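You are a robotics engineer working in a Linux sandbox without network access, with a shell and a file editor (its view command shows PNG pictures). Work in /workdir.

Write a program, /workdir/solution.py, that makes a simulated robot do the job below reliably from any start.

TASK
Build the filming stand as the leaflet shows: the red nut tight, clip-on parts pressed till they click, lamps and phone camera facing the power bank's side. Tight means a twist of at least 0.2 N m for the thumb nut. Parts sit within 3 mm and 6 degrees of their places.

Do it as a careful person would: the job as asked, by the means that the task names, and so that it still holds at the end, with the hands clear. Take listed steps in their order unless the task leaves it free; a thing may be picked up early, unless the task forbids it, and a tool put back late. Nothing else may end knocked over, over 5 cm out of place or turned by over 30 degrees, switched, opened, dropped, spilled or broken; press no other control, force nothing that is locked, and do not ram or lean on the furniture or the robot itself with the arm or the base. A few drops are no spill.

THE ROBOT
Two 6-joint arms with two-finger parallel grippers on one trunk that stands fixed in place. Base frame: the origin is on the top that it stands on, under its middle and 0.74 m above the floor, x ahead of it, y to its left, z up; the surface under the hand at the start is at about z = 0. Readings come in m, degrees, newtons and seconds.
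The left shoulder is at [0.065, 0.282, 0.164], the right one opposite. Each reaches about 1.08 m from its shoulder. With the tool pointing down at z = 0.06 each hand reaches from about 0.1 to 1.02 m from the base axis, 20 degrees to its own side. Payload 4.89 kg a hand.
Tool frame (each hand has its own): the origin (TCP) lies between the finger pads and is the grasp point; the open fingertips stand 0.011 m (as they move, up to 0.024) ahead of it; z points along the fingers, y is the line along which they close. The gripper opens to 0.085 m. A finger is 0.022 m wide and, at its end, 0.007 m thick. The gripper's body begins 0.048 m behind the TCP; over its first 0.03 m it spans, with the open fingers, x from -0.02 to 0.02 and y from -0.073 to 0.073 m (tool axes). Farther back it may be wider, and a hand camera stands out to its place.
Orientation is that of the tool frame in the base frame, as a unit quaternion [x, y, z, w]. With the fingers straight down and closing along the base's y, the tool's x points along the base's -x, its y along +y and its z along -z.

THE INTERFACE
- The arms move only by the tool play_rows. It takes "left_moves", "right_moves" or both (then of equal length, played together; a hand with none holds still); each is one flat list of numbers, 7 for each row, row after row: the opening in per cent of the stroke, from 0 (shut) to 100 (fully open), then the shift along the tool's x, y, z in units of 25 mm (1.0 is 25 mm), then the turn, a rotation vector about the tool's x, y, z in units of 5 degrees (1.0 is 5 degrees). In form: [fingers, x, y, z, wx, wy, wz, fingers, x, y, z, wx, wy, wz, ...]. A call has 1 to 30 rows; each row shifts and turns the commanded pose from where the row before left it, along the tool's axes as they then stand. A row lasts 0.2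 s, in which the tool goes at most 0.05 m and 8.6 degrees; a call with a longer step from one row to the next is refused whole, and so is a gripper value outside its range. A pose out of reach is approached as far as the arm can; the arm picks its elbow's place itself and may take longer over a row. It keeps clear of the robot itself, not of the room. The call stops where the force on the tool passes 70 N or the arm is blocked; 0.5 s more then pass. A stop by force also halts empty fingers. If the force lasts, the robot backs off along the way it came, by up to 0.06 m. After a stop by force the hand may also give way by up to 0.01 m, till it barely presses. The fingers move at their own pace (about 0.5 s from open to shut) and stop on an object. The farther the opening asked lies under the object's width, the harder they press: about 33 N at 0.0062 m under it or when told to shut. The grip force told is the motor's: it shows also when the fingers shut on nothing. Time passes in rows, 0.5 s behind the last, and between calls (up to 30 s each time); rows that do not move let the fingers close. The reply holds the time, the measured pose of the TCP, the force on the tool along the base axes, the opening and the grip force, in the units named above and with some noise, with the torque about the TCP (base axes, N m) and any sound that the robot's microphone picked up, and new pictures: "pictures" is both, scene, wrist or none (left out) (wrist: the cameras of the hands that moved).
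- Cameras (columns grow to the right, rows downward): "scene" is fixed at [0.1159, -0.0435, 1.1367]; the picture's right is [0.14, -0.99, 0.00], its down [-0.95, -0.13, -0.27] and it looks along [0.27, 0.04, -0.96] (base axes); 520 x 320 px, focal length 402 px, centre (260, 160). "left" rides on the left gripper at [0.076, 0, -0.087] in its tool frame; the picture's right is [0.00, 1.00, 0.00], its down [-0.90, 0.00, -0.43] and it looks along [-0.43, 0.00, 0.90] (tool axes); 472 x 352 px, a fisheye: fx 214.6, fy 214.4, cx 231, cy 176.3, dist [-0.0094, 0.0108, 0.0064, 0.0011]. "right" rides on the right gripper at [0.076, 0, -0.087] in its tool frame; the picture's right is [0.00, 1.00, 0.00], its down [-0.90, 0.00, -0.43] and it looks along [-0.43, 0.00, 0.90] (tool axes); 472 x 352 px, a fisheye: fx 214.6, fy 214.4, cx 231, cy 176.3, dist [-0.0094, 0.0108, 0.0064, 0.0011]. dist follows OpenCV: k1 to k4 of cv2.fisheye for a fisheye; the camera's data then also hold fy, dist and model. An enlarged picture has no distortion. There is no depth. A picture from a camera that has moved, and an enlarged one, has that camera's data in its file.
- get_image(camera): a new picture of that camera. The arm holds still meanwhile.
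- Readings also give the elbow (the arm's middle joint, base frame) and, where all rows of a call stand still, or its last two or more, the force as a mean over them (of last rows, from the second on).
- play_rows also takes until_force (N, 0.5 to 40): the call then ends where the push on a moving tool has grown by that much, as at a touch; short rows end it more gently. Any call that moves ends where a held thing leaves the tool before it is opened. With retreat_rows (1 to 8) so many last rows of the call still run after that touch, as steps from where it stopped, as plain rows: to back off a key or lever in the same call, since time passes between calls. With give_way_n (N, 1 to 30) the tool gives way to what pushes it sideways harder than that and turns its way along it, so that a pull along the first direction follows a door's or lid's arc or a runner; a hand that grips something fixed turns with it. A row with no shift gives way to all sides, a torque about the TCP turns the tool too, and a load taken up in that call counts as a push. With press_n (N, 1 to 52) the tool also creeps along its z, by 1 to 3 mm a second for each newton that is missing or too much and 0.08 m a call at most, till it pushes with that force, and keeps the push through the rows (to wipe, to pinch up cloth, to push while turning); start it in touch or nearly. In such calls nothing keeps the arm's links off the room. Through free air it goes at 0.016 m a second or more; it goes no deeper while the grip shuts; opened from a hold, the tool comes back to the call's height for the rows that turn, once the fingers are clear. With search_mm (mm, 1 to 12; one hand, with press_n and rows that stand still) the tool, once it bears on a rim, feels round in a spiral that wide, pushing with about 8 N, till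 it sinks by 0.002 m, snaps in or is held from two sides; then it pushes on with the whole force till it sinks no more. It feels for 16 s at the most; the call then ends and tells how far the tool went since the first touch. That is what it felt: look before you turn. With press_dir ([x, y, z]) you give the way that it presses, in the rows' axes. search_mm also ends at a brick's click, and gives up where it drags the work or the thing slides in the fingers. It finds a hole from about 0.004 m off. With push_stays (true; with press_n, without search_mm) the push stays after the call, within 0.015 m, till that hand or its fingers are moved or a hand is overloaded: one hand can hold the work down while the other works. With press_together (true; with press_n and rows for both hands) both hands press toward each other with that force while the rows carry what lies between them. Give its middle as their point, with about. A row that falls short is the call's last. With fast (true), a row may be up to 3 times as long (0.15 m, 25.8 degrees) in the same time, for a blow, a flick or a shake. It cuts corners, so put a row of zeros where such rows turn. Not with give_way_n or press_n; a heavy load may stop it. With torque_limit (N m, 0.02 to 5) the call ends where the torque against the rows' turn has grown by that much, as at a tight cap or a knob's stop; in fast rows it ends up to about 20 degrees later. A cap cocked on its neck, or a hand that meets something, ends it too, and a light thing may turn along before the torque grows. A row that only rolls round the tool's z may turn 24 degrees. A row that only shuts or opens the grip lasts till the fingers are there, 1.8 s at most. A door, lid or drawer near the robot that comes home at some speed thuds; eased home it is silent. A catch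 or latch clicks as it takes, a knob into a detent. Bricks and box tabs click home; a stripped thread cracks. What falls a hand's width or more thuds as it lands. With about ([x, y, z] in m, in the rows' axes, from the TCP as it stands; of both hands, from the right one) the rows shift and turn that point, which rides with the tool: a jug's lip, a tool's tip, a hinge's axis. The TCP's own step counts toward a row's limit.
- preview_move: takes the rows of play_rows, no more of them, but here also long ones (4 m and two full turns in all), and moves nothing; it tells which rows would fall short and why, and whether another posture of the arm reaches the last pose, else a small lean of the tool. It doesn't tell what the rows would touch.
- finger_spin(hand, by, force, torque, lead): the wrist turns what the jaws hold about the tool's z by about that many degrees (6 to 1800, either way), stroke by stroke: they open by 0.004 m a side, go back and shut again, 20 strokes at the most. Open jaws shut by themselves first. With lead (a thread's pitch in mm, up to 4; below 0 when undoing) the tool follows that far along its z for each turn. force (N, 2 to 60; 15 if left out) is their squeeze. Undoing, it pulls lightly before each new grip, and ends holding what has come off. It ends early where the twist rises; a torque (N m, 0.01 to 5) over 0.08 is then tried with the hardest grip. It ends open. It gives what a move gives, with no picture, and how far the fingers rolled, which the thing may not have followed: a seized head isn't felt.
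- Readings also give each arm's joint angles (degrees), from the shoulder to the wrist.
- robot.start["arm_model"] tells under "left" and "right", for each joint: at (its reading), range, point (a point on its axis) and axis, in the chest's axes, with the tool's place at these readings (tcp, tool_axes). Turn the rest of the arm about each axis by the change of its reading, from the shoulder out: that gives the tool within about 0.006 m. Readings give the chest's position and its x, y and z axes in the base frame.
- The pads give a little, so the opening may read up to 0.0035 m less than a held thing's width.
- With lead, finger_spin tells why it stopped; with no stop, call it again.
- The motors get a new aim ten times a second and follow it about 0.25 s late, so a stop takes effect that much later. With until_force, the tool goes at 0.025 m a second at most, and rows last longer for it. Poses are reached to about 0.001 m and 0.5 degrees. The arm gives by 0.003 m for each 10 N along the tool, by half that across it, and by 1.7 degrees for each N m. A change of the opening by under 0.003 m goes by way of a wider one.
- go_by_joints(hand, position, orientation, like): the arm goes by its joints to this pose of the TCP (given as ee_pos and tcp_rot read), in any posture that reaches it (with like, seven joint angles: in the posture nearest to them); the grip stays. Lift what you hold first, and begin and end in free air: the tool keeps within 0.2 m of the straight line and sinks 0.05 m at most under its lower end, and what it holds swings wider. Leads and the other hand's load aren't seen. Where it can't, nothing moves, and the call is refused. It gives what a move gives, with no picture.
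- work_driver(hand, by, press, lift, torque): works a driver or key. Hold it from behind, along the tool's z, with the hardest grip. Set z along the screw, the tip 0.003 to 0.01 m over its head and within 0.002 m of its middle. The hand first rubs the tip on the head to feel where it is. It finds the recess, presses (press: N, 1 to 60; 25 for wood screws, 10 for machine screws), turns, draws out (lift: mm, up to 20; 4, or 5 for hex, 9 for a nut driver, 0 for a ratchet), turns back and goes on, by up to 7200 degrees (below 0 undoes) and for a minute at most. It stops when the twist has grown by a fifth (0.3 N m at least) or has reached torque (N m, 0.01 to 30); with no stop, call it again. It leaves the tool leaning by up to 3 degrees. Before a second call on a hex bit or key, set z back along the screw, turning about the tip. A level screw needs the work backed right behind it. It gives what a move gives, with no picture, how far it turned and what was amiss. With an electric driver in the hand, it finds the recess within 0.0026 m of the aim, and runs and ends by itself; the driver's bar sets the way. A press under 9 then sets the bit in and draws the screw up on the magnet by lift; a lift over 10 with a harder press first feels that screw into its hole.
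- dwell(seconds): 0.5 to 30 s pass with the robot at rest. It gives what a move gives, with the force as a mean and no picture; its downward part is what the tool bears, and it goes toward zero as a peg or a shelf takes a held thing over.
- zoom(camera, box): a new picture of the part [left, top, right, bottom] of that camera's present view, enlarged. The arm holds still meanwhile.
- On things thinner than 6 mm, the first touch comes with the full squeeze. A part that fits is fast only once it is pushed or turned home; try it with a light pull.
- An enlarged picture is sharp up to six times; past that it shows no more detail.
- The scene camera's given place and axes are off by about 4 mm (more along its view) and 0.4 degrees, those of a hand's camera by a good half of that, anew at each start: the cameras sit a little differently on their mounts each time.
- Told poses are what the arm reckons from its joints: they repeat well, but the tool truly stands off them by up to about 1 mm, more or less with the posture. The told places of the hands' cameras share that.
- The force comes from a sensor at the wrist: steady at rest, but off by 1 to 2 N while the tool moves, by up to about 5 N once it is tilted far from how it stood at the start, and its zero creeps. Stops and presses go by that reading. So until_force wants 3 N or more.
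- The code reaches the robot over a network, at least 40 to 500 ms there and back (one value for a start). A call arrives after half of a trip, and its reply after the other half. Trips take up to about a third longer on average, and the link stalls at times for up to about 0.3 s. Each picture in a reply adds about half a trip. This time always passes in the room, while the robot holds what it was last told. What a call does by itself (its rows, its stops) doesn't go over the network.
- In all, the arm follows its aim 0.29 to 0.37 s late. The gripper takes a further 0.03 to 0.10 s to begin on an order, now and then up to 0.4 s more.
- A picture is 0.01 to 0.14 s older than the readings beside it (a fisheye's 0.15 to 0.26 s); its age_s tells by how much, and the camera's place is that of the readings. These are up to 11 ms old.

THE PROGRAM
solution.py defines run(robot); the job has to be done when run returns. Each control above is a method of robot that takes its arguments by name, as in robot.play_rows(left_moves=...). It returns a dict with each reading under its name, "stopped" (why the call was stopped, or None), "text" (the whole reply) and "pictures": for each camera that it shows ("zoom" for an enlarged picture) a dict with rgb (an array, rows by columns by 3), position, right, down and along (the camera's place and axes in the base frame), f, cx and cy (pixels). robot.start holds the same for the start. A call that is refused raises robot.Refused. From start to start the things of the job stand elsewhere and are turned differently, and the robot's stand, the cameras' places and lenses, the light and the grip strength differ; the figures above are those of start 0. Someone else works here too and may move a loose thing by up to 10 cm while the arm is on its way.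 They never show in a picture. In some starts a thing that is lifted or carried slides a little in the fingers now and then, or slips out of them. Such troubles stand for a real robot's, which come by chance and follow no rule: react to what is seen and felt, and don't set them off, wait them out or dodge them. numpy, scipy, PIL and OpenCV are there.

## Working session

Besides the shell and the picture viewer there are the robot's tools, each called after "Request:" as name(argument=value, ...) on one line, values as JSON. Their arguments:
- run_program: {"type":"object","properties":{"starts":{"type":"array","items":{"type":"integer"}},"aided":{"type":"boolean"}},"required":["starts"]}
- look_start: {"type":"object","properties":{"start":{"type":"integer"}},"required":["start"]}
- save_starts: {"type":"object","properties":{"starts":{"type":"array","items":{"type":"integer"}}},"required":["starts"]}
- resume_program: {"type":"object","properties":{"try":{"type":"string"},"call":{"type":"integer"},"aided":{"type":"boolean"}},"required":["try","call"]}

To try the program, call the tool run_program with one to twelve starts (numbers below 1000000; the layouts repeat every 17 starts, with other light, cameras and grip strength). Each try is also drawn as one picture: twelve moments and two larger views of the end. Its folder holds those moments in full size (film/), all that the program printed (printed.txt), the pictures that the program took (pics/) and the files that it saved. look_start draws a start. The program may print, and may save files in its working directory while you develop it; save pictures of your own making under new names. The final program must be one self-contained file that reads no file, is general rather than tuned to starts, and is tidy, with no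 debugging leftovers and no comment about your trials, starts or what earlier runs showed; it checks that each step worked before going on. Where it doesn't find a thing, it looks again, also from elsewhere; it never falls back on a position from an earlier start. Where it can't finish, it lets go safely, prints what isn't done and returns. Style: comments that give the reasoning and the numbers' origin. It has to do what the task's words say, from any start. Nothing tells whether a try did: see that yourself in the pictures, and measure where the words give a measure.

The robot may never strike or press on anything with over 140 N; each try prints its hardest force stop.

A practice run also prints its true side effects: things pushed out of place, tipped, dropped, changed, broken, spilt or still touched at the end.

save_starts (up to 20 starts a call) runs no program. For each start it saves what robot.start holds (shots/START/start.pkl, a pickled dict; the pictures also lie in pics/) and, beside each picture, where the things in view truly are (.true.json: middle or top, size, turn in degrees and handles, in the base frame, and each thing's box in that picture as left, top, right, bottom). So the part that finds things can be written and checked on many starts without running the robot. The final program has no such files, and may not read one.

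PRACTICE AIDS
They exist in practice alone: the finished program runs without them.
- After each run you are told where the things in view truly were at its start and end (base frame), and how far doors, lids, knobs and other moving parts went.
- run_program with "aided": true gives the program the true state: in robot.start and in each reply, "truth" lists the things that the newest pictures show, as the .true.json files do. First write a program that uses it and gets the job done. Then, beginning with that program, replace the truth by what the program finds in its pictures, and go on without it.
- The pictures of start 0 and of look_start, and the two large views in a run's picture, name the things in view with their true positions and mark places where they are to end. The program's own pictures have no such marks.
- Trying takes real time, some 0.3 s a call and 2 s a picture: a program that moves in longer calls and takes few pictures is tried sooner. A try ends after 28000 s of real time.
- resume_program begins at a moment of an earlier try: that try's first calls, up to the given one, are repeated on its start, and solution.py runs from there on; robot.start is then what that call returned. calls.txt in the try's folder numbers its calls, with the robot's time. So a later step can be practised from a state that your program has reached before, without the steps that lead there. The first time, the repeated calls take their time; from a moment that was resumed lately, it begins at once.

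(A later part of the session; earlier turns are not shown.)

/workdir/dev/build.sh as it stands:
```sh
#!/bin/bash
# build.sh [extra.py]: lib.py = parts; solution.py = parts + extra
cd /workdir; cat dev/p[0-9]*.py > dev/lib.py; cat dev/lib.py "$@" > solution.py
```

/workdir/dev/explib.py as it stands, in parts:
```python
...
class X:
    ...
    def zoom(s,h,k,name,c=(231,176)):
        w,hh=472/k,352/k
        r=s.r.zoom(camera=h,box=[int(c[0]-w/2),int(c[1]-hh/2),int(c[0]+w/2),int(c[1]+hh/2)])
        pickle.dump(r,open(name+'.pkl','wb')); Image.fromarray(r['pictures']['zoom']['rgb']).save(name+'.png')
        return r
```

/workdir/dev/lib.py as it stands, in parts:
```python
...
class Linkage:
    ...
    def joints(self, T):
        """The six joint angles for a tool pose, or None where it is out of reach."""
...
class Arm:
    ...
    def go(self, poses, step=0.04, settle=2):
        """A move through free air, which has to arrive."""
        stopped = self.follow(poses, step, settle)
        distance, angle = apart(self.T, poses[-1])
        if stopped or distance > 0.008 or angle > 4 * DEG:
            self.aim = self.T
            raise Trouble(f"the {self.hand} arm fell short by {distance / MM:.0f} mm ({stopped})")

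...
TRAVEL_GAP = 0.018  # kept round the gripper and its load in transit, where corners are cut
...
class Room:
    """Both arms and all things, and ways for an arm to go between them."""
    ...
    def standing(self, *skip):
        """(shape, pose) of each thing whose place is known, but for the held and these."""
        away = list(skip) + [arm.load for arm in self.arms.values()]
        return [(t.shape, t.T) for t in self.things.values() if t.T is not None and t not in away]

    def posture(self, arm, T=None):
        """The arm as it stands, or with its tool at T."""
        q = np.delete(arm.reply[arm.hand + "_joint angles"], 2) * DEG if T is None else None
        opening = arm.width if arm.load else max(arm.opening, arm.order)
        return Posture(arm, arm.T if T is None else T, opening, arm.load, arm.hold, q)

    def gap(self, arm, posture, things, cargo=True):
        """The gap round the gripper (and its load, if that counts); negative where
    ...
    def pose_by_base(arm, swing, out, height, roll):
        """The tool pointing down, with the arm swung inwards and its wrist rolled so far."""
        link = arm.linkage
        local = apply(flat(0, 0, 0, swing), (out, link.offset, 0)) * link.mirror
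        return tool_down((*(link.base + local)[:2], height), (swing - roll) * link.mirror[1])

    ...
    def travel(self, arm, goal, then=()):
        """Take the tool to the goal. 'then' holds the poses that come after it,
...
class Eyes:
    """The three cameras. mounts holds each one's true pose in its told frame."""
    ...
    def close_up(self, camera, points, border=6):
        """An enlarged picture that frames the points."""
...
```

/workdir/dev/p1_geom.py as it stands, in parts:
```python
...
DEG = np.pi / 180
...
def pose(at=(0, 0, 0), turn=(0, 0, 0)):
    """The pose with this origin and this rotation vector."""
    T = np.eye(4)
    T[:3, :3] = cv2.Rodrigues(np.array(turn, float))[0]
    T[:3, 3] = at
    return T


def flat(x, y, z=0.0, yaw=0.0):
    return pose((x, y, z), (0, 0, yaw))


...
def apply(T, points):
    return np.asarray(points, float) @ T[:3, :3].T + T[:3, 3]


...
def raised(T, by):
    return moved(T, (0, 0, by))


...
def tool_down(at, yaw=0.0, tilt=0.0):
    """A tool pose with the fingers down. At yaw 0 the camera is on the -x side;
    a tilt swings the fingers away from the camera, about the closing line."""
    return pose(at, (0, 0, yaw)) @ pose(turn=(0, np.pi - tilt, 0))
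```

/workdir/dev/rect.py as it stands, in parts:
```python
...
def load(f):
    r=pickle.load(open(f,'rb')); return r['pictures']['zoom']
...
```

View /workdir/start0/pics/000_scene.png

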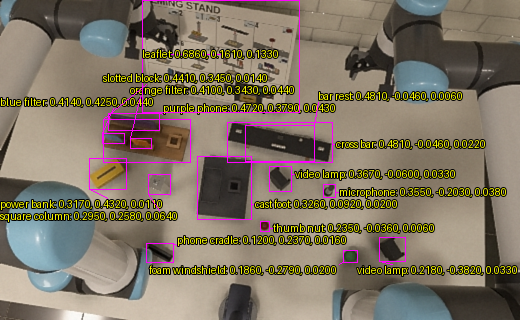

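```bash
cd /workdir && ls runs/009_start12 runs/009_start12/pics runs/004_start0 runs/005_start3 shots/0 shots/0/pics && cat shots/0/pics/*scene*.true.json | head -c 3000; cat dev/grid.py dev/dbg.py dev/rect.py
```

```text
runs/004_start0:
bank_0.pkl
bank_0.png
bar_0.pkl
bar_0.png
barl_0.pkl
barl_0.png
barm_0.pkl
barm_0.png
barm_1.pkl
barm_1.png
barm_2.pkl
barm_2.png
barr_0.pkl
barr_0.png
barr_1.pkl
barr_1.png
barr_2.pkl
barr_2.png
block_0.pkl
block_0.png
block_1.pkl
block_1.png
calls.txt
col_0.pkl
col_0.png
col_1.pkl
col_1.png
col_2.pkl
col_2.png
film
film.png
foot_0.pkl
foot_0.png
foot_1.pkl
foot_1.png
foot_2.pkl
foot_2.png
foot_3.pkl
foot_3.png
lamp_0.pkl
lamp_0.png
lamp_1.pkl
lamp_1.png
lamp_2.pkl
lamp_2.png
lamp_3.pkl
lamp_3.png
lamp_4.pkl
lamp_4.png
mic_0.pkl
mic_0.png
mic_1.pkl
mic_1.png
nut_0.pkl
nut_0.png
nut_1.pkl
nut_1.png
pics
printed.txt
solution.py

runs/005_start3:
calls.txt
cradle_0.pkl
cradle_0.png
cradle_1.pkl
cradle_1.png
cradle_2.pkl
cradle_2.png
cradle_3.pkl
cradle_3.png
film
film.png
grip_a.pkl
grip_a.png
grip_b.pkl
grip_b.png
grip_c.pkl
grip_c.png
grip_d.pkl
grip_d.png
held_cradle.pkl
held_cradle.png
held_lamp.pkl
held_lamp.png
held_mic.pkl
held_mic.png
held_wind.pkl
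held_wind.png
own_c.pkl
own_c.png
pics
post_0.pkl
post_0.png
post_1.pkl
post_1.png
printed.txt
solution.py
under2_cradle.pkl
under2_cradle.png
under2_lamp.pkl
under2_lamp.png
under2_mic.pkl
under2_mic.png
under2_wind.pkl
under2_wind.png
under_cradle.pkl
under_cradle.png
under_lamp.pkl
under_lamp.png
under_mic.pkl
under_mic.png
under_wind.pkl
under_wind.png
wind_0.pkl
wind_0.png
wind_1.pkl
wind_1.png

runs/009_start12:
calls.txt
film
film.png
pics
printed.txt
solution.py
survey.pkl

runs/009_start12/pics:
000_left.json
000_left.png
000_right.json
000_right.png
000_scene.json
000_scene.png
003_zoom.json
003_zoom.png
005_zoom.json
005_zoom.png
006_zoom.json
006_zoom.png
007_zoom.json
007_zoom.png
008_zoom.json
008_zoom.png
009_zoom.json
009_zoom.png
012_zoom.json
012_zoom.png
013_zoom.json
013_zoom.png
020_zoom.json
020_zoom.png
021_zoom.json
021_zoom.png

shots/0:
pics
start.pkl

shots/0/pics:
000_left.json
000_left.png
000_left.true.json
000_right.json
000_right.png
000_right.true.json
000_scene.json
000_scene.png
000_scene.true.json
{"time_s": 0.0, "things": [{"name": "cast foot", "centre": [0.326, 0.092, 0.02], "size": [0.17, 0.136, 0.04], "yaw": -178.0, "tilt": 0, "foot_top_z": [0.0, 0.04], "box": [197, 156, 251, 219]}, {"name": "power bank", "centre": [0.317, 0.432, 0.011], "size": [0.092, 0.044, 0.022], "yaw": -46.0, "tilt": 0, "foot_top_z": [0.0, 0.022], "box": [89, 158, 126, 189]}, {"name": "cross bar", "centre": [0.481, -0.046, 0.022], "size": [0.3, 0.056, 0.02], "yaw": -95.0, "tilt": 0, "foot_top_z": [0.012, 0.032], "box": [227, 122, 332, 162]}, {"name": "purple phone", "centre": [0.472, 0.379, 0.043], "size": [0.136, 0.008, 0.066], "yaw": -93.0, "tilt": 0, "foot_top_z": [0.01, 0.076], "box": [108, 113, 159, 130]}, {"name": "blue filter", "centre": [0.414, 0.425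, 0.044], "size": [0.046, 0.003, 0.068], "yaw": -93.0, "tilt": 0, "foot_top_z": [0.01, 0.078], "box": [102, 133, 124, 143]}, {"name": "orange filter", "centre": [0.41, 0.343, 0.044], "size": [0.046, 0.003, 0.068], "yaw": -93.0, "tilt": 0, "foot_top_z": [0.01, 0.078], "box": [130, 138, 151, 148]}, {"name": "square column", "centre": [0.295, 0.258, 0.064], "size": [0.036, 0.036, 0.128], "yaw": 81.0, "tilt": 0, "foot_top_z": [0.0, 0.128], "box": [148, 174, 170, 194]}, {"name": "thumb nut", "centre": [0.235, -0.036, 0.006], "size": [0.027, 0.027, 0.011], "yaw": 50.0, "tilt": 0, "foot_top_z": [0.0, 0.011], "box": [260, 221, 269, 231]}, {"name": "phone cradle", "centre": [0.12, 0.237, 0.016], "size": [0.072, 0.02, 0.031], "yaw": 71.0, "tilt": 0, "foot_top_z": [0.0, 0.031], "box": [146, 243, 173, 262]}, {"name": "video lamp", "centre": [0.218, -0.382, 0.033], "size": [0.054, 0.034, 0.066], "yaw": 37.0, "tilt": 0, "foot_top_z": [0.0, 0.066], "box": [379, 237, 405, 261]}, {"name": "video lamp", "centre": [0.367, -0.06, 0.033], "size": [0.054, 0.034, 0.066], "yaw": 48.0, "tilt": 0, "foot_top_z": [0.0, 0.066], "box": [269, 166, 291, 191]}, {"name": "microphone", "centre": [0.355, -0.203, 0.038], "size": [0.026, 0.026, 0.075], "yaw": 62.0, "tilt": 0, "foot_top_z": [0.0, 0.075], "box": [323, 184, 335, 197]}, {"name": "foam windshield", "centre": [0.186, -0.279, 0.02], "size": [0.032, 0.032, 0.04], "yaw": -81.0, "tilt": 0, "foot_top_z": [0.0, 0.04], "box": [343, 250, 357, 262]}, {"name": "leaflet", "centre": [0.686, 0.161, 0.133], "size": [0.42, 0.193, 0.265], "yaw": -92.0, "tilt": 0, "foot_top_z": [0.0, 0.265], "box": [142, 0, 299, 112]}, {"name": "slotted block", "centre": [0.441, 0.345, 0.014], "size": [0.24, 0.1, 0.028], "yaw": -93.0, "tilt": 0, "foot_top_z": [0.0, 0.028], "box":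 [103, 119, 190, 162]}, {"name": "bar rest", "centre": [0.481, -0.046, 0.006], "size": [0.192, 0.07, 0.012], "yaw": -95.0, "tilt": 0, "foot_top_z": [0.0, 0.012], "box": [245, 125, 314, 161]}]}import sys
from PIL import Image, ImageDraw
import numpy as np
def grid(fs,c,out,s=1,gamma=1):
    ims=[Image.open(f).convert('RGB') if isinstance(f,str) else Image.fromarray(f) for f in fs]
    w=max(i.width for i in ims);h=max(i.height for i in ims)
    G=Image.new('RGB',(w*c,h*((len(ims)+c-1)//c)))
    for i,im in enumerate(ims):
        if gamma!=1: im=Image.fromarray((255*(np.asarray(im)/255.)**gamma).astype('uint8'))
        if isinstance(fs[i],str): ImageDraw.Draw(im).text((2,2),fs[i].split('/')[-1],fill=(255,255,0))
        G.paste(im,(i%c*w,i//c*h))
    if s!=1: G=G.resize((int(G.width*s),int(G.height*s)),Image.LANCZOS)
    G.save(out)
if __name__=='__main__':
    grid(sys.argv[5:],int(sys.argv[2]),sys.argv[1],float(sys.argv[3]),float(sys.argv[4]))
import numpy as np, cv2
def overlay(view,items,gamma=0.6,scale=1,others=()):
    from lib import Trace
    im=(255*(view.rgb/255.)**gamma).astype('uint8')
    im=cv2.resize(im,None,fx=scale,fy=scale,interpolation=cv2.INTER_CUBIC)
    for shape,T in items:
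        t=Trace(view,shape,T,others,0.001)
        for p,o in zip(t.pixels,t.outline):
            x,y=np.rint((p+0.5)*scale-0.5).astype(int)
            im[y:y+2,x:x+2]=(255,0,0) if o else (0,200,255)
    return im
# rectify a plane of a part frame out of a picture, with a mm grid
import numpy as np, cv2, pickle, sys
def Rz(a):
    c,s=np.cos(a),np.sin(a); return np.array([[c,-s,0],[s,c,0],[0,0,1.]])
def load(f):
    r=pickle.load(open(f,'rb')); return r['pictures']['zoom']
def proj(p,P):
    d=(P-p['position'])@np.array([p['right'],p['down'],p['along']]).T
    return np.stack([d[...,0]/d[...,2]*p['f']+p['cx'],d[...,1]/d[...,2]*p['f']+p['cy']],-1)
def back(p,uv,org,R,axis,val):
    d=np.array([(uv[0]-p['cx'])/p['f'],(uv[1]-p['cy'])/p['f'],1])@np.array([p['right'],p['down'],p['along']])
    o=R.T@(p['position']-org); d=R.T@d
    return np.round((o+d*(val/1000-o[axis])/d[axis])*1000,1)
def tri(obs,org,R):
    A=np.zeros((3,3));b=np.zeros(3)
    for p,uv in obs:
        d=np.array([(uv[0]-p['cx'])/p['f'],(uv[1]-p['cy'])/p['f'],1])@np.array([p['right'],p['down'],p['along']]); d/=np.linalg.norm(d)
        M=np.eye(3)-np.outer(d,d); A+=M; b+=M@p['position']
    return np.round(R.T@(np.linalg.solve(A,b)-org)*1000,1)
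```

```bash
cd /workdir && python3 dev/grid.py /tmp/g.png 4 0.8 0.8 runs/009_start12/pics/0*zoom.png && python3 - <<'E'
import json,glob
for f in sorted(glob.glob('runs/009_start12/pics/*zoom.json')):
    d=json.load(open(f)); print(f[-13:],{k:(v if not isinstance(v,list) else [round(x,3) for x in v]) for k,v in d.items()})
E
python3 - <<'E'
import json,numpy as np,pickle
for s in range(17):
    d=json.load(open(f'/workdir/shots/{s}/pics/000_scene.json'))
    print(s,np.round(d['position'],2),np.round(d['along'],2),np.round(d['right'],2),round(d['f']))
allp=[]
for s in range(17):
    seen={}
    for c in ('scene','left','right'):
        for t in json.load(open(f'/workdir/shots/{s}/pics/000_{c}.true.json'))['things']:
            seen[(t['name'],tuple(t['centre']))]=t
    allp+= [(s,)+k for k in seen]
    print(s,len(seen))
P=np.array([a[2] for a in allp if a[1]!='leaflet'])
print(P.min(0),P.max(0))
E
```

```text
003_zoom.json {'position': [0.428, 0.3, 0.564], 'right': [-0.001, 1.0, 0.001], 'down': [0.983, 0.0, 0.186], 'along': [0.186, 0.001, -0.983], 'f': 185.0, 'cx': 396.6, 'cy': 396.6, 'age_s': 0.229}
005_zoom.json {'position': [0.428, 0.3, 0.564], 'right': [-0.001, 1.0, 0.001], 'down': [0.983, 0.001, 0.186], 'along': [0.186, 0.001, -0.983], 'f': 185.0, 'cx': 75.1, 'cy': 396.6, 'age_s': 0.232}
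006_zoom.json {'position': [0.429, -0.3, 0.564], 'right': [0.002, 1.0, 0.001], 'down': [0.983, -0.002, 0.186], 'along': [0.186, 0.001, -0.983], 'f': 185.0, 'cx': 396.6, 'cy': 396.6, 'age_s': 0.232}
007_zoom.json {'position': [0.429, -0.3, 0.564], 'right': [0.002, 1.0, 0.001], 'down': [0.983, -0.002, 0.186], 'along': [0.186, 0.001, -0.983], 'f': 185.0, 'cx': 75.1, 'cy': 396.6, 'age_s': 0.248}
008_zoom.json {'position': [0.079, 0.261, 1.097], 'right': [-0.734, -0.679, 0.0], 'down': [-0.627, 0.679, -0.382], 'along': [0.26, -0.281, -0.924], 'f': 454.2, 'cx': 362.2, 'cy': 79.6, 'age_s': 0.042}
009_zoom.json {'position': [0.079, 0.261, 1.097], 'right': [-0.734, -0.679, 0.0], 'down': [-0.627, 0.679, -0.382], 'along': [0.26, -0.281, -0.924], 'f': 467.4, 'cx': 209.0, 'cy': 199.4, 'age_s': 0.034}
012_zoom.json {'position': [0.308, 0.03, 0.544], 'right': [0.0, 1.0, -0.002], 'down': [0.983, 0.0, 0.183], 'along': [0.183, -0.002, -0.983], 'f': 185.0, 'cx': 396.6, 'cy': 396.6, 'age_s': 0.229}
013_zoom.json {'position': [0.308, 0.03, 0.544], 'right': [0.0, 1.0, -0.002], 'down': [0.983, 0.0, 0.183], 'along': [0.183, -0.002, -0.983], 'f': 185.0, 'cx': 75.1, 'cy': 396.6, 'age_s': 0.228}
020_zoom.json {'position': [0.309, -0.03, 0.543], 'right': [-0.001, 1.0, -0.003], 'down': [0.984, 0.001, 0.177], 'along': [0.177, -0.003, -0.984], 'f': 185.0, 'cx': 396.6, 'cy': 396.6, 'age_s': 0.233}
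021_zoom.json {'position': [0.309, -0.03, 0.543], 'right': [-0.001, 1.0, -0.003], 'down': [0.984, 0.001, 0.177], 'along': [0.177, -0.003, -0.984], 'f': 185.0, 'cx': 75.1, 'cy': 396.6, 'age_s': 0.25}
0 [ 0.12 -0.04  1.14] [ 0.27  0.04 -0.96] [ 0.14 -0.99  0.  ] 402
1 [ 0.02 -0.07  1.09] [ 0.3   0.01 -0.95] [ 0.02 -1.    0.  ] 335
2 [0.02 0.66 0.64] [ 0.41 -0.66 -0.63] [-0.85 -0.53  0.  ] 386
3 [ 0.02 -0.11  1.08] [ 0.29  0.11 -0.95] [ 0.35 -0.94  0.  ] 363
4 [0.14 0.27 1.12] [ 0.18 -0.15 -0.97] [-0.63 -0.78  0.  ] 385
5 [0.16 0.19 1.04] [ 0.18 -0.17 -0.97] [-0.68 -0.74  0.  ] 346
6 [0.07 0.28 1.05] [ 0.16 -0.34 -0.93] [-0.9  -0.43  0.  ] 336
7 [0.06 0.22 1.07] [ 0.26 -0.35 -0.9 ] [-0.8  -0.61  0.  ] 308
8 [0.09 0.1  1.08] [ 0.26 -0.05 -0.96] [-0.2  -0.98  0.  ] 432
9 [-0.05 -0.26  1.39] [ 0.31  0.29 -0.9 ] [ 0.68 -0.74  0.  ] 440
10 [ 0.1  -0.07  1.13] [ 0.16 -0.   -0.99] [-0.02 -1.    0.  ] 302
11 [ 0.15 -0.01  1.09] [ 0.21 -0.04 -0.98] [-0.2  -0.98  0.  ] 349
12 [0.08 0.26 1.1 ] [ 0.26 -0.28 -0.92] [-0.73 -0.68  0.  ] 302
13 [ 0.08 -0.07  1.13] [ 0.23  0.07 -0.97] [ 0.29 -0.96  0.  ] 311
14 [ 0.13 -0.05  1.07] [ 0.23  0.14 -0.96] [ 0.51 -0.86  0.  ] 267
15 [ 0.05 -0.22  1.08] [ 0.29  0.35 -0.89] [ 0.77 -0.64  0.  ] 346
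16 [0.11 0.25 1.11] [ 0.1  -0.23 -0.97] [-0.91 -0.41  0.  ] 323
0 16
1 16
2 16
3 16
4 16
5 16
6 16
7 16
8 16
9 16
10 15
11 16
12 16
13 16
14 16
15 16
16 16
[ 0.062 -0.503  0.006] [0.632 0.493 0.074]
```

View /tmp/g.png

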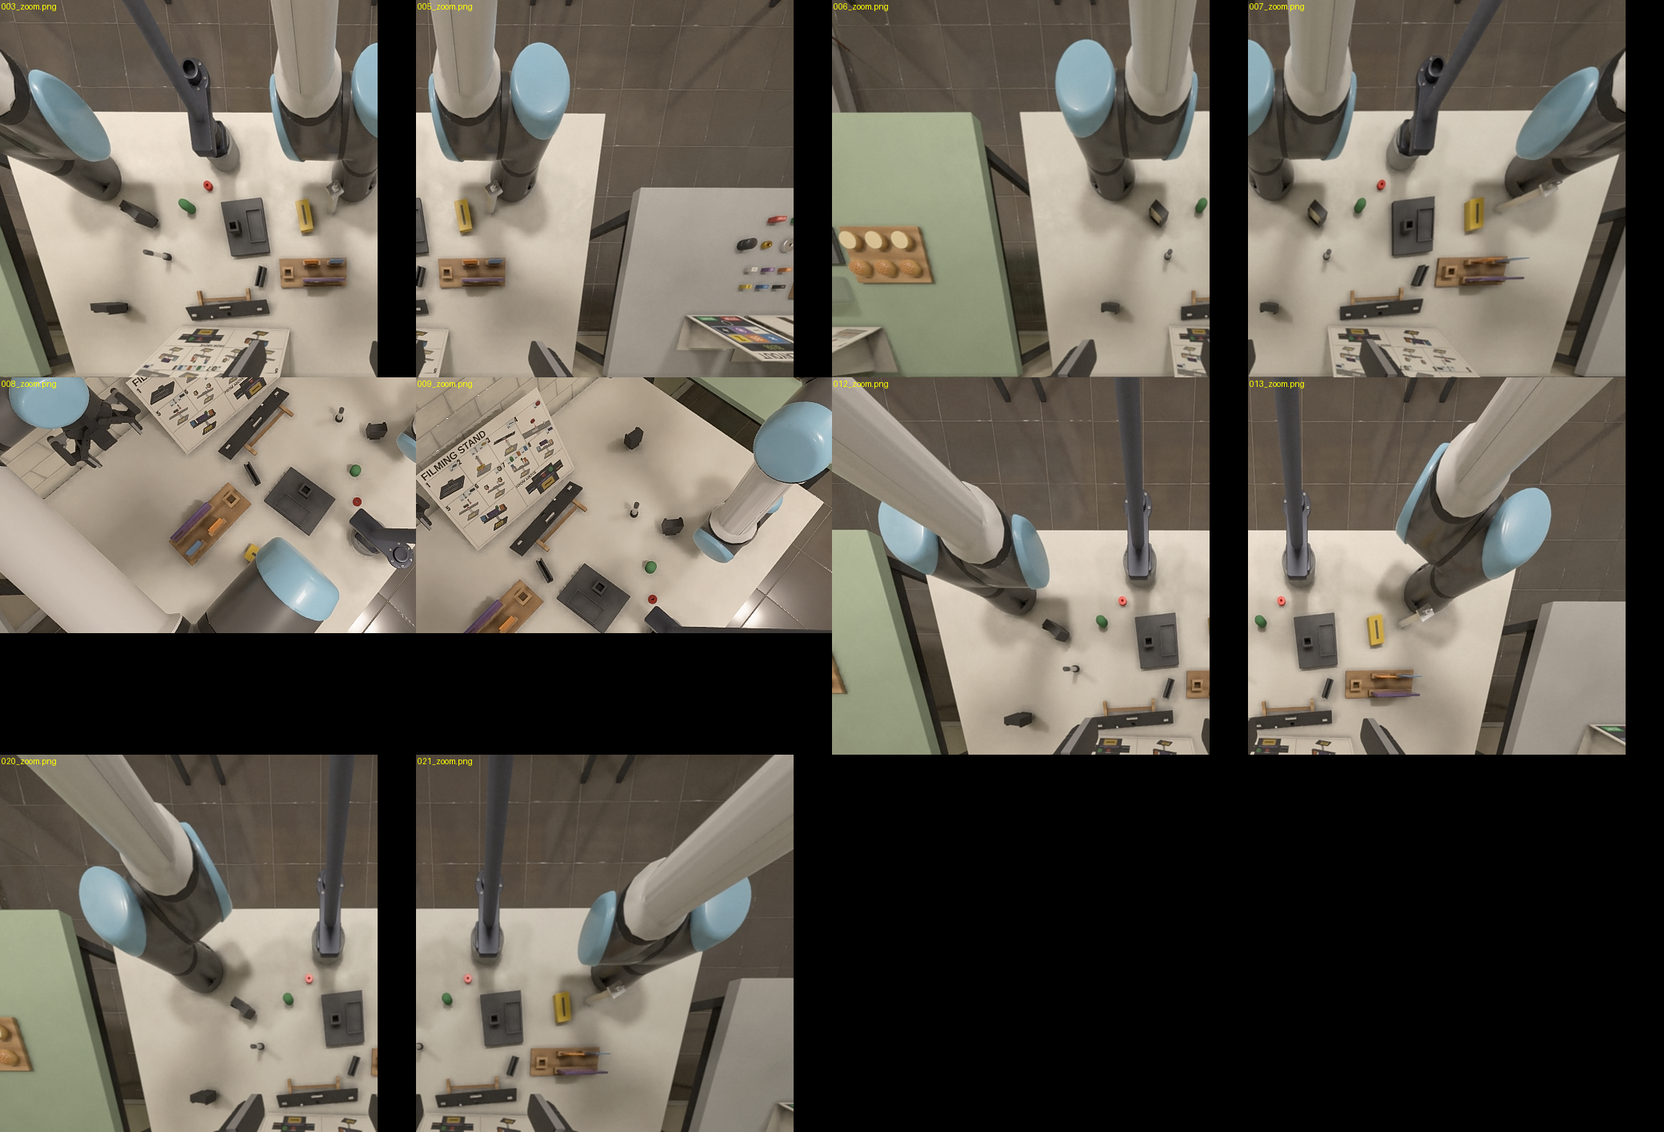

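```bash
cd /workdir && python3 - <<'E'
import pickle,numpy as np
for s in range(17):
    r=pickle.load(open(f'shots/{s}/start.pkl','rb'))
    print(s,r['left_ee_pos'],r['left_joint angles'][0],r['left_tcp_rot'],r['right_ee_pos'],r['right_joint angles'][0],r['chest position'])
E
cat > dev/x_survey.py <<'E'
def run(robot):
    import pickle
    room=Room(robot); eyes=Eyes(room); out=[]
    def keep(v,k): out.append(dict(spot=k,rgb=v.rgb,camera=v.camera,told=v.told,f=v.f,centre=v.centre,arms={h:{q:w for q,w in a.reply.items() if q.startswith(h)} for h,a in room.arms.items()}))
    tiles=[[(x+a*0.19,y+b*0.2,0.03) for a in (-1,0,1) for b in (-1,0,1)] for x in (0.19,0.53) for y in (-0.37,0,0.37)]
    def spot(a,swing,out_,h):
        T=room.pose_by_base(a,swing,out_,h,0)
        return tool_down(T[:3,3],0,-15*DEG)
    home={}
    for h,a in room.arms.items():
        q=a.linkage.joints(a.T)
        home[h]=spot(a,q[0],0.42,0.44)
        a.go([raised(a.T,max(0,0.40-a.T[2,3])),home[h]])
    k=0
    for h,a in room.arms.items():
        for t in tiles:
            if abs(t[4][1]-a.T[1,3])<0.5: keep(eyes.close_up(h,t,0),k)
        k+=1
    for h,a in room.arms.items():
        s=1 if h=='left' else -1
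        room.travel(a,tool_down((0.30,0.06,0.42) if s>0 else (0.56,-0.02,0.44),0,-15*DEG))
        for t in tiles: keep(eyes.close_up(h,t,0),k)
        k+=1
        room.travel(a,home[h])
    pickle.dump(dict(views=out,start={k:v for k,v in robot.start.items() if k!='truth'}),open('survey.pkl','wb'))
E
dev/build.sh dev/x_survey.py
```

```text
0 [0.6114, 0.3041, 0.2464] -1.9 [0.0, 1.0, 0.0, 0.0] [0.56, -0.2348, 0.3249] 5.8 [-0.0001, -0.0001, 0.164]
1 [0.5946, 0.2134, 0.3039] 7.6 [0.0, 1.0, 0.0, 0.0] [0.5205, -0.2085, 0.325] 9.3 [-0.0, -0.0001, 0.164]
2 [0.5346, 0.171, 0.3232] 13.2 [0.0, 1.0, 0.0, 0.0] [0.5782, -0.3283, 0.3329] -4.7 [-0.0001, -0.0001, 0.164]
3 [0.5472, 0.1237, 0.3208] 17.7 [0.0, 1.0, 0.0, 0.0] [0.5056, -0.243, 0.3001] 5.4 [-0.0001, -0.0001, 0.1641]
4 [0.5826, 0.4293, 0.3475] -15.9 [0.0, 1.0, -0.001, -0.001] [0.5554, -0.0789, 0.2529] 21.6 [0.0, 0.0001, 0.164]
5 [0.5196, 0.3162, 0.3087] -3.8 [0.001, 1.0, 0.0, 0.0] [0.5741, -0.166, 0.2513] 12.8 [-0.0001, 0.0, 0.164]
6 [0.5428, 0.1415, 0.3366] 16.0 [0.0, 1.0, 0.0, 0.001] [0.5215, -0.2072, 0.3502] 9.5 [0.0001, -0.0, 0.1638]
7 [0.5309, 0.1814, 0.2543] 12.1 [0.0, 1.0, -0.001, 0.0] [0.6349, -0.4685, 0.2725] -18.2 [-0.0001, 0.0, 0.1639]
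8 [0.5181, 0.3775, 0.2889] -11.6 [0.001, 1.0, 0.0, 0.0] [0.5291, -0.1871, 0.2534] 11.6 [-0.0001, 0.0, 0.1641]
9 [0.6474, 0.3638, 0.3133] -7.7 [0.001, 1.0, 0.0, 0.0] [0.5275, -0.1908, 0.2864] 11.2 [0.0001, 0.0, 0.1639]
10 [0.6263, 0.2427, 0.2555] 4.3 [0.0, 1.0, 0.0, -0.001] [0.6537, -0.2813, 0.2564] 0.5 [-0.0001, 0.0001, 0.164]
11 [0.5283, 0.1911, 0.3281] 11.2 [0.0, 1.0, 0.001, 0.001] [0.6219, -0.3406, 0.2556] -5.6 [0.0001, -0.0, 0.1639]
12 [0.532, 0.3461, 0.2839] -7.5 [-0.001, 1.0, -0.002, 0.001] [0.5459, -0.1287, 0.301] 17.2 [0.0002, -0.0, 0.1639]
13 [0.611, 0.4017, 0.2491] -12.2 [0.001, 1.0, 0.0, 0.0] [0.5446, -0.1352, 0.253] 16.7 [0.0, 0.0001, 0.164]
14 [0.6298, 0.4014, 0.2775] -11.7 [0.0, 1.0, 0.0, -0.001] [0.5493, -0.1169, 0.2585] 18.4 [0.0, 0.0, 0.1641]
15 [0.6763, 0.4386, 0.2468] -14.3 [0.0, 1.0, 0.0, 0.001] [0.5411, -0.1489, 0.3352] 15.3 [0.0001, 0.0, 0.164]
16 [0.5193, 0.4111, 0.2527] -15.8 [0.0, 1.0, 0.0, 0.0] [0.5982, -0.1453, 0.3144] 14.2 [0.0001, -0.0, 0.164]
```

Request:
run_program(starts=[29], aided=true)

```text
start 29: the program ran to its end; ended at 25 s after 30 calls; force stops 0; side effects: none; picture: runs/010_start29/film.png
truly, at the start (base frame, m): cast foot middle [0.221, 0.056, 0.02], turned -174.0 degrees; power bank middle [0.184, 0.256, 0.011], turned 11.0 degrees; cross bar middle [0.505, -0.032, 0.02], turned -84.0 degrees; purple phone middle [0.396, 0.32, 0.043], turned -89.0 degrees; blue filter middle [0.335, 0.362, 0.044], turned -89.0 degrees; orange filter middle [0.336, 0.28, 0.044], turned -89.0 degrees; square column middle [0.161, 0.346, 0.064], turned -147.0 degrees; thumb nut middle [0.092, -0.06, 0.006], turned -56.0 degrees; phone cradle middle [0.382, 0.098, 0.016], turned 164.0 degrees; video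 lamp middle [0.493, -0.438, 0.033], turned 82.0 degrees; video lamp middle [0.193, -0.27, 0.033], turned 48.0 degrees; microphone middle [0.313, -0.235, 0.038], turned -151.0 degrees; foam windshield middle [0.158, -0.129, 0.02], turned 13.0 degrees; leaflet middle [0.669, -0.019, 0.133], turned -92.0 degrees; bar rest middle [0.462, -0.046, 0.006], turned -87.0 degrees; slotted block middle [0.366, 0.285, 0.014], turned -89.0 degrees
truly, at the end (base frame, m): cast foot middle [0.221, 0.056, 0.02], turned -174.0 degrees; power bank middle [0.184, 0.256, 0.011], turned 11.0 degrees; cross bar middle [0.505, -0.032, 0.02], turned -84.0 degrees; purple phone middle [0.396, 0.32, 0.043], turned -89.0 degrees; blue filter middle [0.335, 0.362, 0.044], turned -89.0 degrees; orange filter middle [0.336, 0.28, 0.044], turned -89.0 degrees; square column middle [0.161, 0.346, 0.064], turned -147.0 degrees; thumb nut middle [0.092, -0.06, 0.006], turned -56.0 degrees; phone cradle middle [0.382, 0.098, 0.016], turned 164.0 degrees; video lamp middle [0.493, -0.438, 0.033], turned 82.0 degrees; video lamp middle [0.193, -0.27, 0.033], turned 48.0 degrees; microphone middle [0.313, -0.235, 0.038], turned -151.0 degrees; foam windshield middle [0.158, -0.129, 0.02], turned 13.0 degrees
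```

```bash
cd /workdir && python3 dev/grid.py /tmp/g.png 5 0.7 0.8 runs/010_start29/pics/0*zoom.png && python3 - <<'E'
import json,glob
for f in sorted(glob.glob('runs/010_start29/pics/*zoom.json')):
    d=json.load(open(f)); print(f[-13:],d['position'],d['f'])
E
```

```text
003_zoom.json [0.4384, 0.318, 0.5434] 380.2
004_zoom.json [0.4384, 0.318, 0.5434] 451.2
006_zoom.json [0.4384, 0.318, 0.5434] 513.2
007_zoom.json [0.4384, 0.318, 0.5434] 569.6
008_zoom.json [0.3648, -0.1593, 0.5433] 405.3
009_zoom.json [0.3647, -0.1593, 0.5433] 426.2
010_zoom.json [0.3647, -0.1593, 0.5433] 548.7
011_zoom.json [0.3647, -0.1593, 0.5433] 557.6
015_zoom.json [0.2498, 0.0596, 0.5235] 407.8
016_zoom.json [0.2498, 0.0596, 0.5235] 488.2
017_zoom.json [0.2498, 0.0596, 0.5235] 421.3
018_zoom.json [0.2499, 0.0596, 0.5235] 430.2
019_zoom.json [0.2499, 0.0596, 0.5235] 518.2
020_zoom.json [0.2498, 0.0596, 0.5235] 462.0
026_zoom.json [0.5091, -0.0199, 0.5427] 250.8
027_zoom.json [0.509, -0.0199, 0.5427] 453.1
028_zoom.json [0.509, -0.0199, 0.5427] 258.7
029_zoom.json [0.509, -0.0199, 0.5427] 475.9
030_zoom.json [0.509, -0.0199, 0.5427] 546.1
031_zoom.json [0.5091, -0.0199, 0.5427] 471.1
```

View /tmp/g.png

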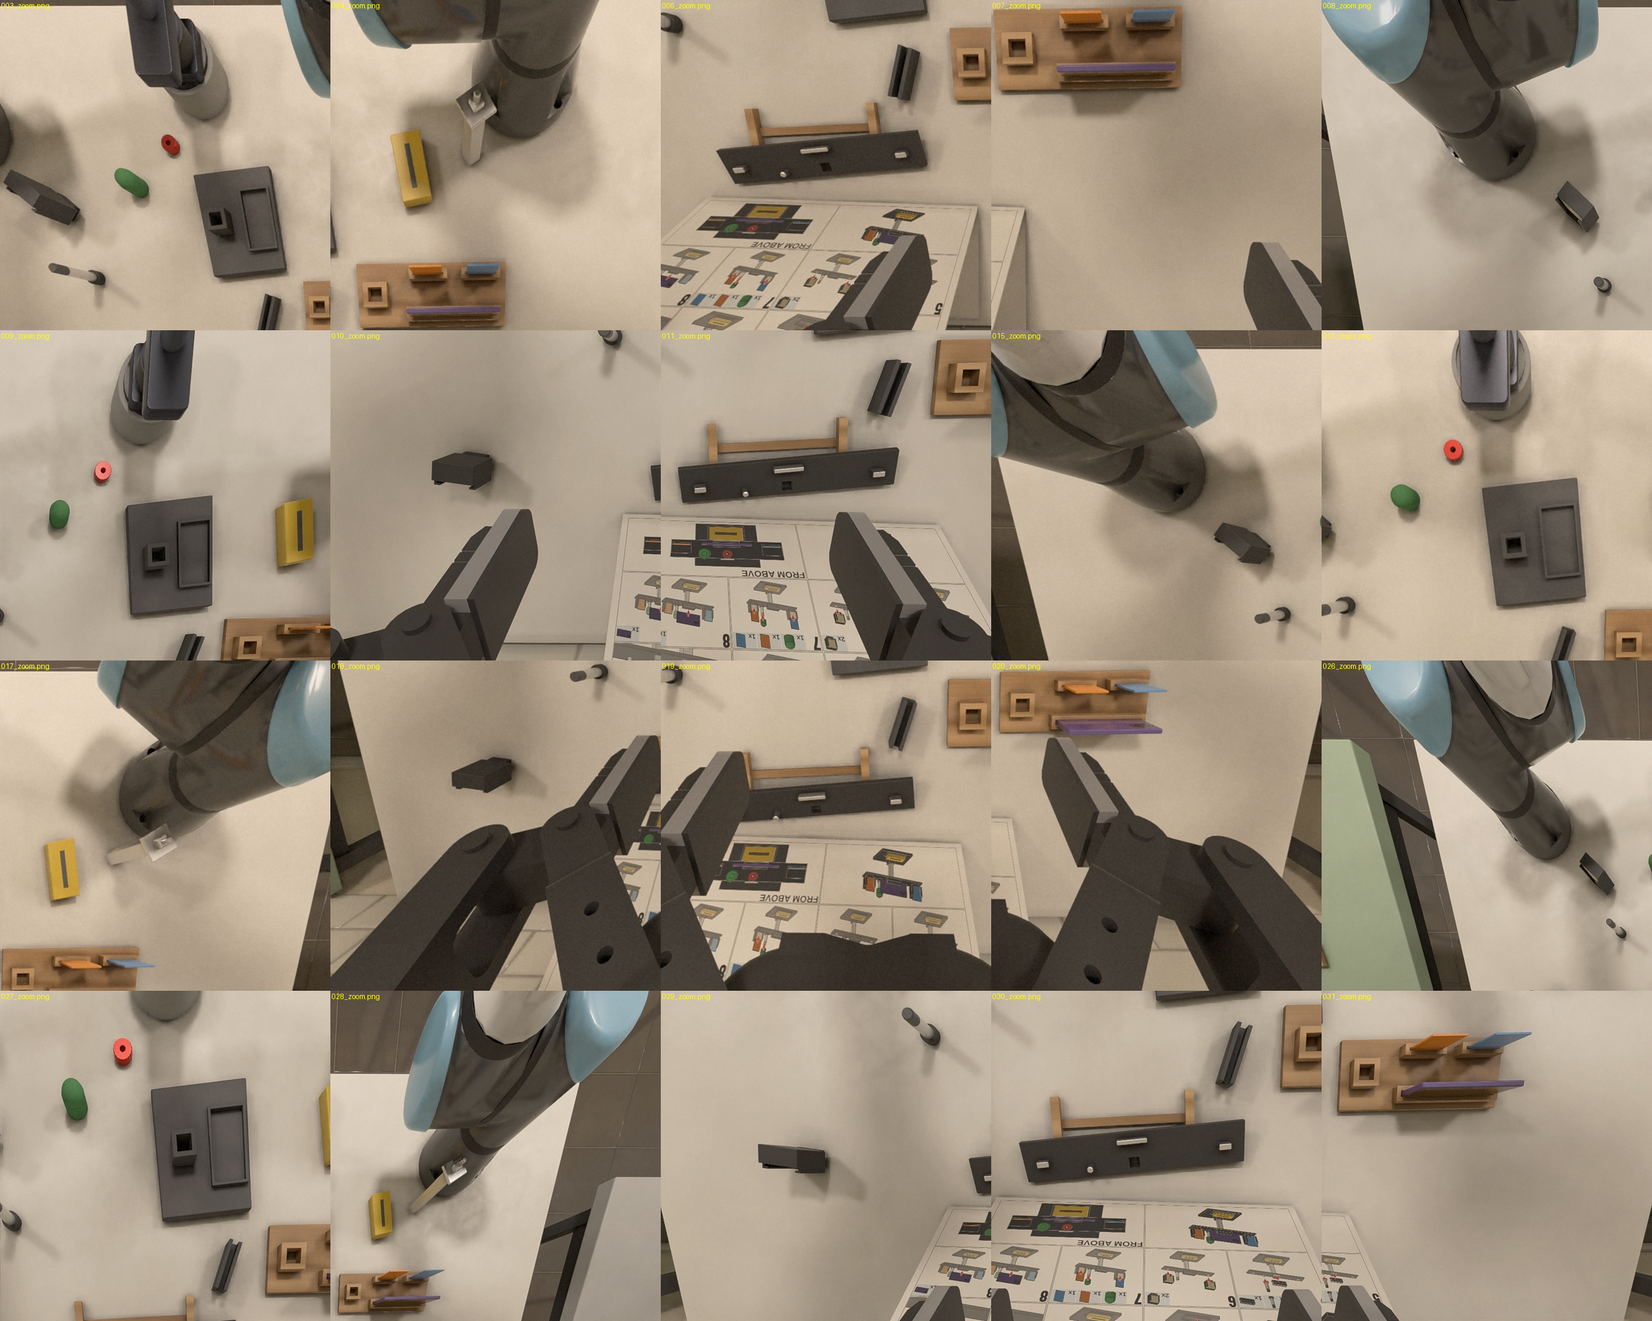

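```bash
cd /workdir && cat > dev/truth.py <<'E'
TRUE={'cast foot':'foot','power bank':'power bank','cross bar':'bar','purple phone':'phone','blue filter':'blue filter','orange filter':'orange filter','square column':'column','thumb nut':'nut','phone cradle':'cradle','video lamp':'lamp','microphone':'microphone','foam windshield':'windshield','leaflet':'leaflet','slotted block':'block','bar rest':'bar rest'}
def true_poses(things):
    out={}
    seen=set()
    for t in things:
        key=(t['name'],tuple(t['centre']))
        if key in seen or t['name'] not in TRUE: continue
        seen.add(key)
        k=TRUE[t['name']]; c=t['centre']
        T=flat(c[0],c[1],t['foot_top_z'][0],t['yaw']*DEG)
        if k=='lamp':
            T=T@pose((0,0.0038,0)); k='left lamp' if 'left lamp' not in out else 'right lamp'
        if k=='leaflet': T=T@pose((0,-0.0945,0.002),(55*DEG,0,0))
        if k=='bar': T[2,3]=c[2]-0.01
        out[k]=T
    return out

E
cat > dev/x_survey.py <<'E'
def run(robot):
    import pickle
    room=Room(robot); eyes=Eyes(room); out=[]
    def keep(v,k): out.append(dict(spot=k,rgb=v.rgb,camera=v.camera,told=v.told,f=v.f,centre=v.centre,arms={h:{q:w for q,w in a.reply.items() if q.startswith(h)} for h,a in room.arms.items()}))
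    tiles=[[(x+a*0.18,y+b*0.2,0.03) for a in (-1,0,1) for b in (-1,0,1)] for x in (0.19,0.53) for y in (-0.37,0,0.37)]
    def aimed(at): return tool_down(at,0,np.arctan2(0.38-at[0],0.55)-10*DEG)
    home={}
    for h,a in room.arms.items():
        q=a.linkage.joints(a.T)
        home[h]=aimed(room.pose_by_base(a,q[0],0.42,0.44,0)[:3,3])
        a.go([raised(a.T,max(0,0.40-a.T[2,3])),home[h]])
    k=0
    for h,a in room.arms.items():
        for t in tiles:
            if t[4][1]*a.T[1,3]>=0: keep(eyes.close_up(h,t,0),k)
        k+=1
    for h,a in room.arms.items():
        room.travel(a,aimed((0.28,0.04,0.42) if h=='left' else (0.56,-0.02,0.44)))
        for t in tiles: keep(eyes.close_up(h,t,0),k)
        k+=1
        room.travel(a,home[h])
    truth=robot.start['truth']
    if isinstance(truth,dict): truth=sum([v if isinstance(v,list) else v['things'] for v in truth.values()],[])
    for n,T in true_poses(truth).items(): room.things[n].T=T
    foot=room.things['foot']
    try:
      for h,a in room.arms.items():
        got=[]
        for yaw in (0,100,-100,180,50,-50,140,-140):
            if len(got)==3: break
            T=tool_down(foot.T[:3,3]+(0,0,0.19),yaw*DEG)@pose((-0.04,0,0))
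            if room.gap(a,room.posture(a,T),room.standing())<TRAVEL_GAP: continue
            try: room.travel(a,T)
            except Trouble as e: print(h,yaw,e); continue
            got.append(yaw)
            keep(eyes.close_up(h,apply(foot.T,foot.skin)),'cal')
        print(h,got)
    finally:
        pickle.dump(dict(views=out,start={k:v for k,v in robot.start.items()}),open('survey.pkl','wb'))
E
dev/build.sh dev/truth.py dev/x_survey.py
```

```text
(no output)
```

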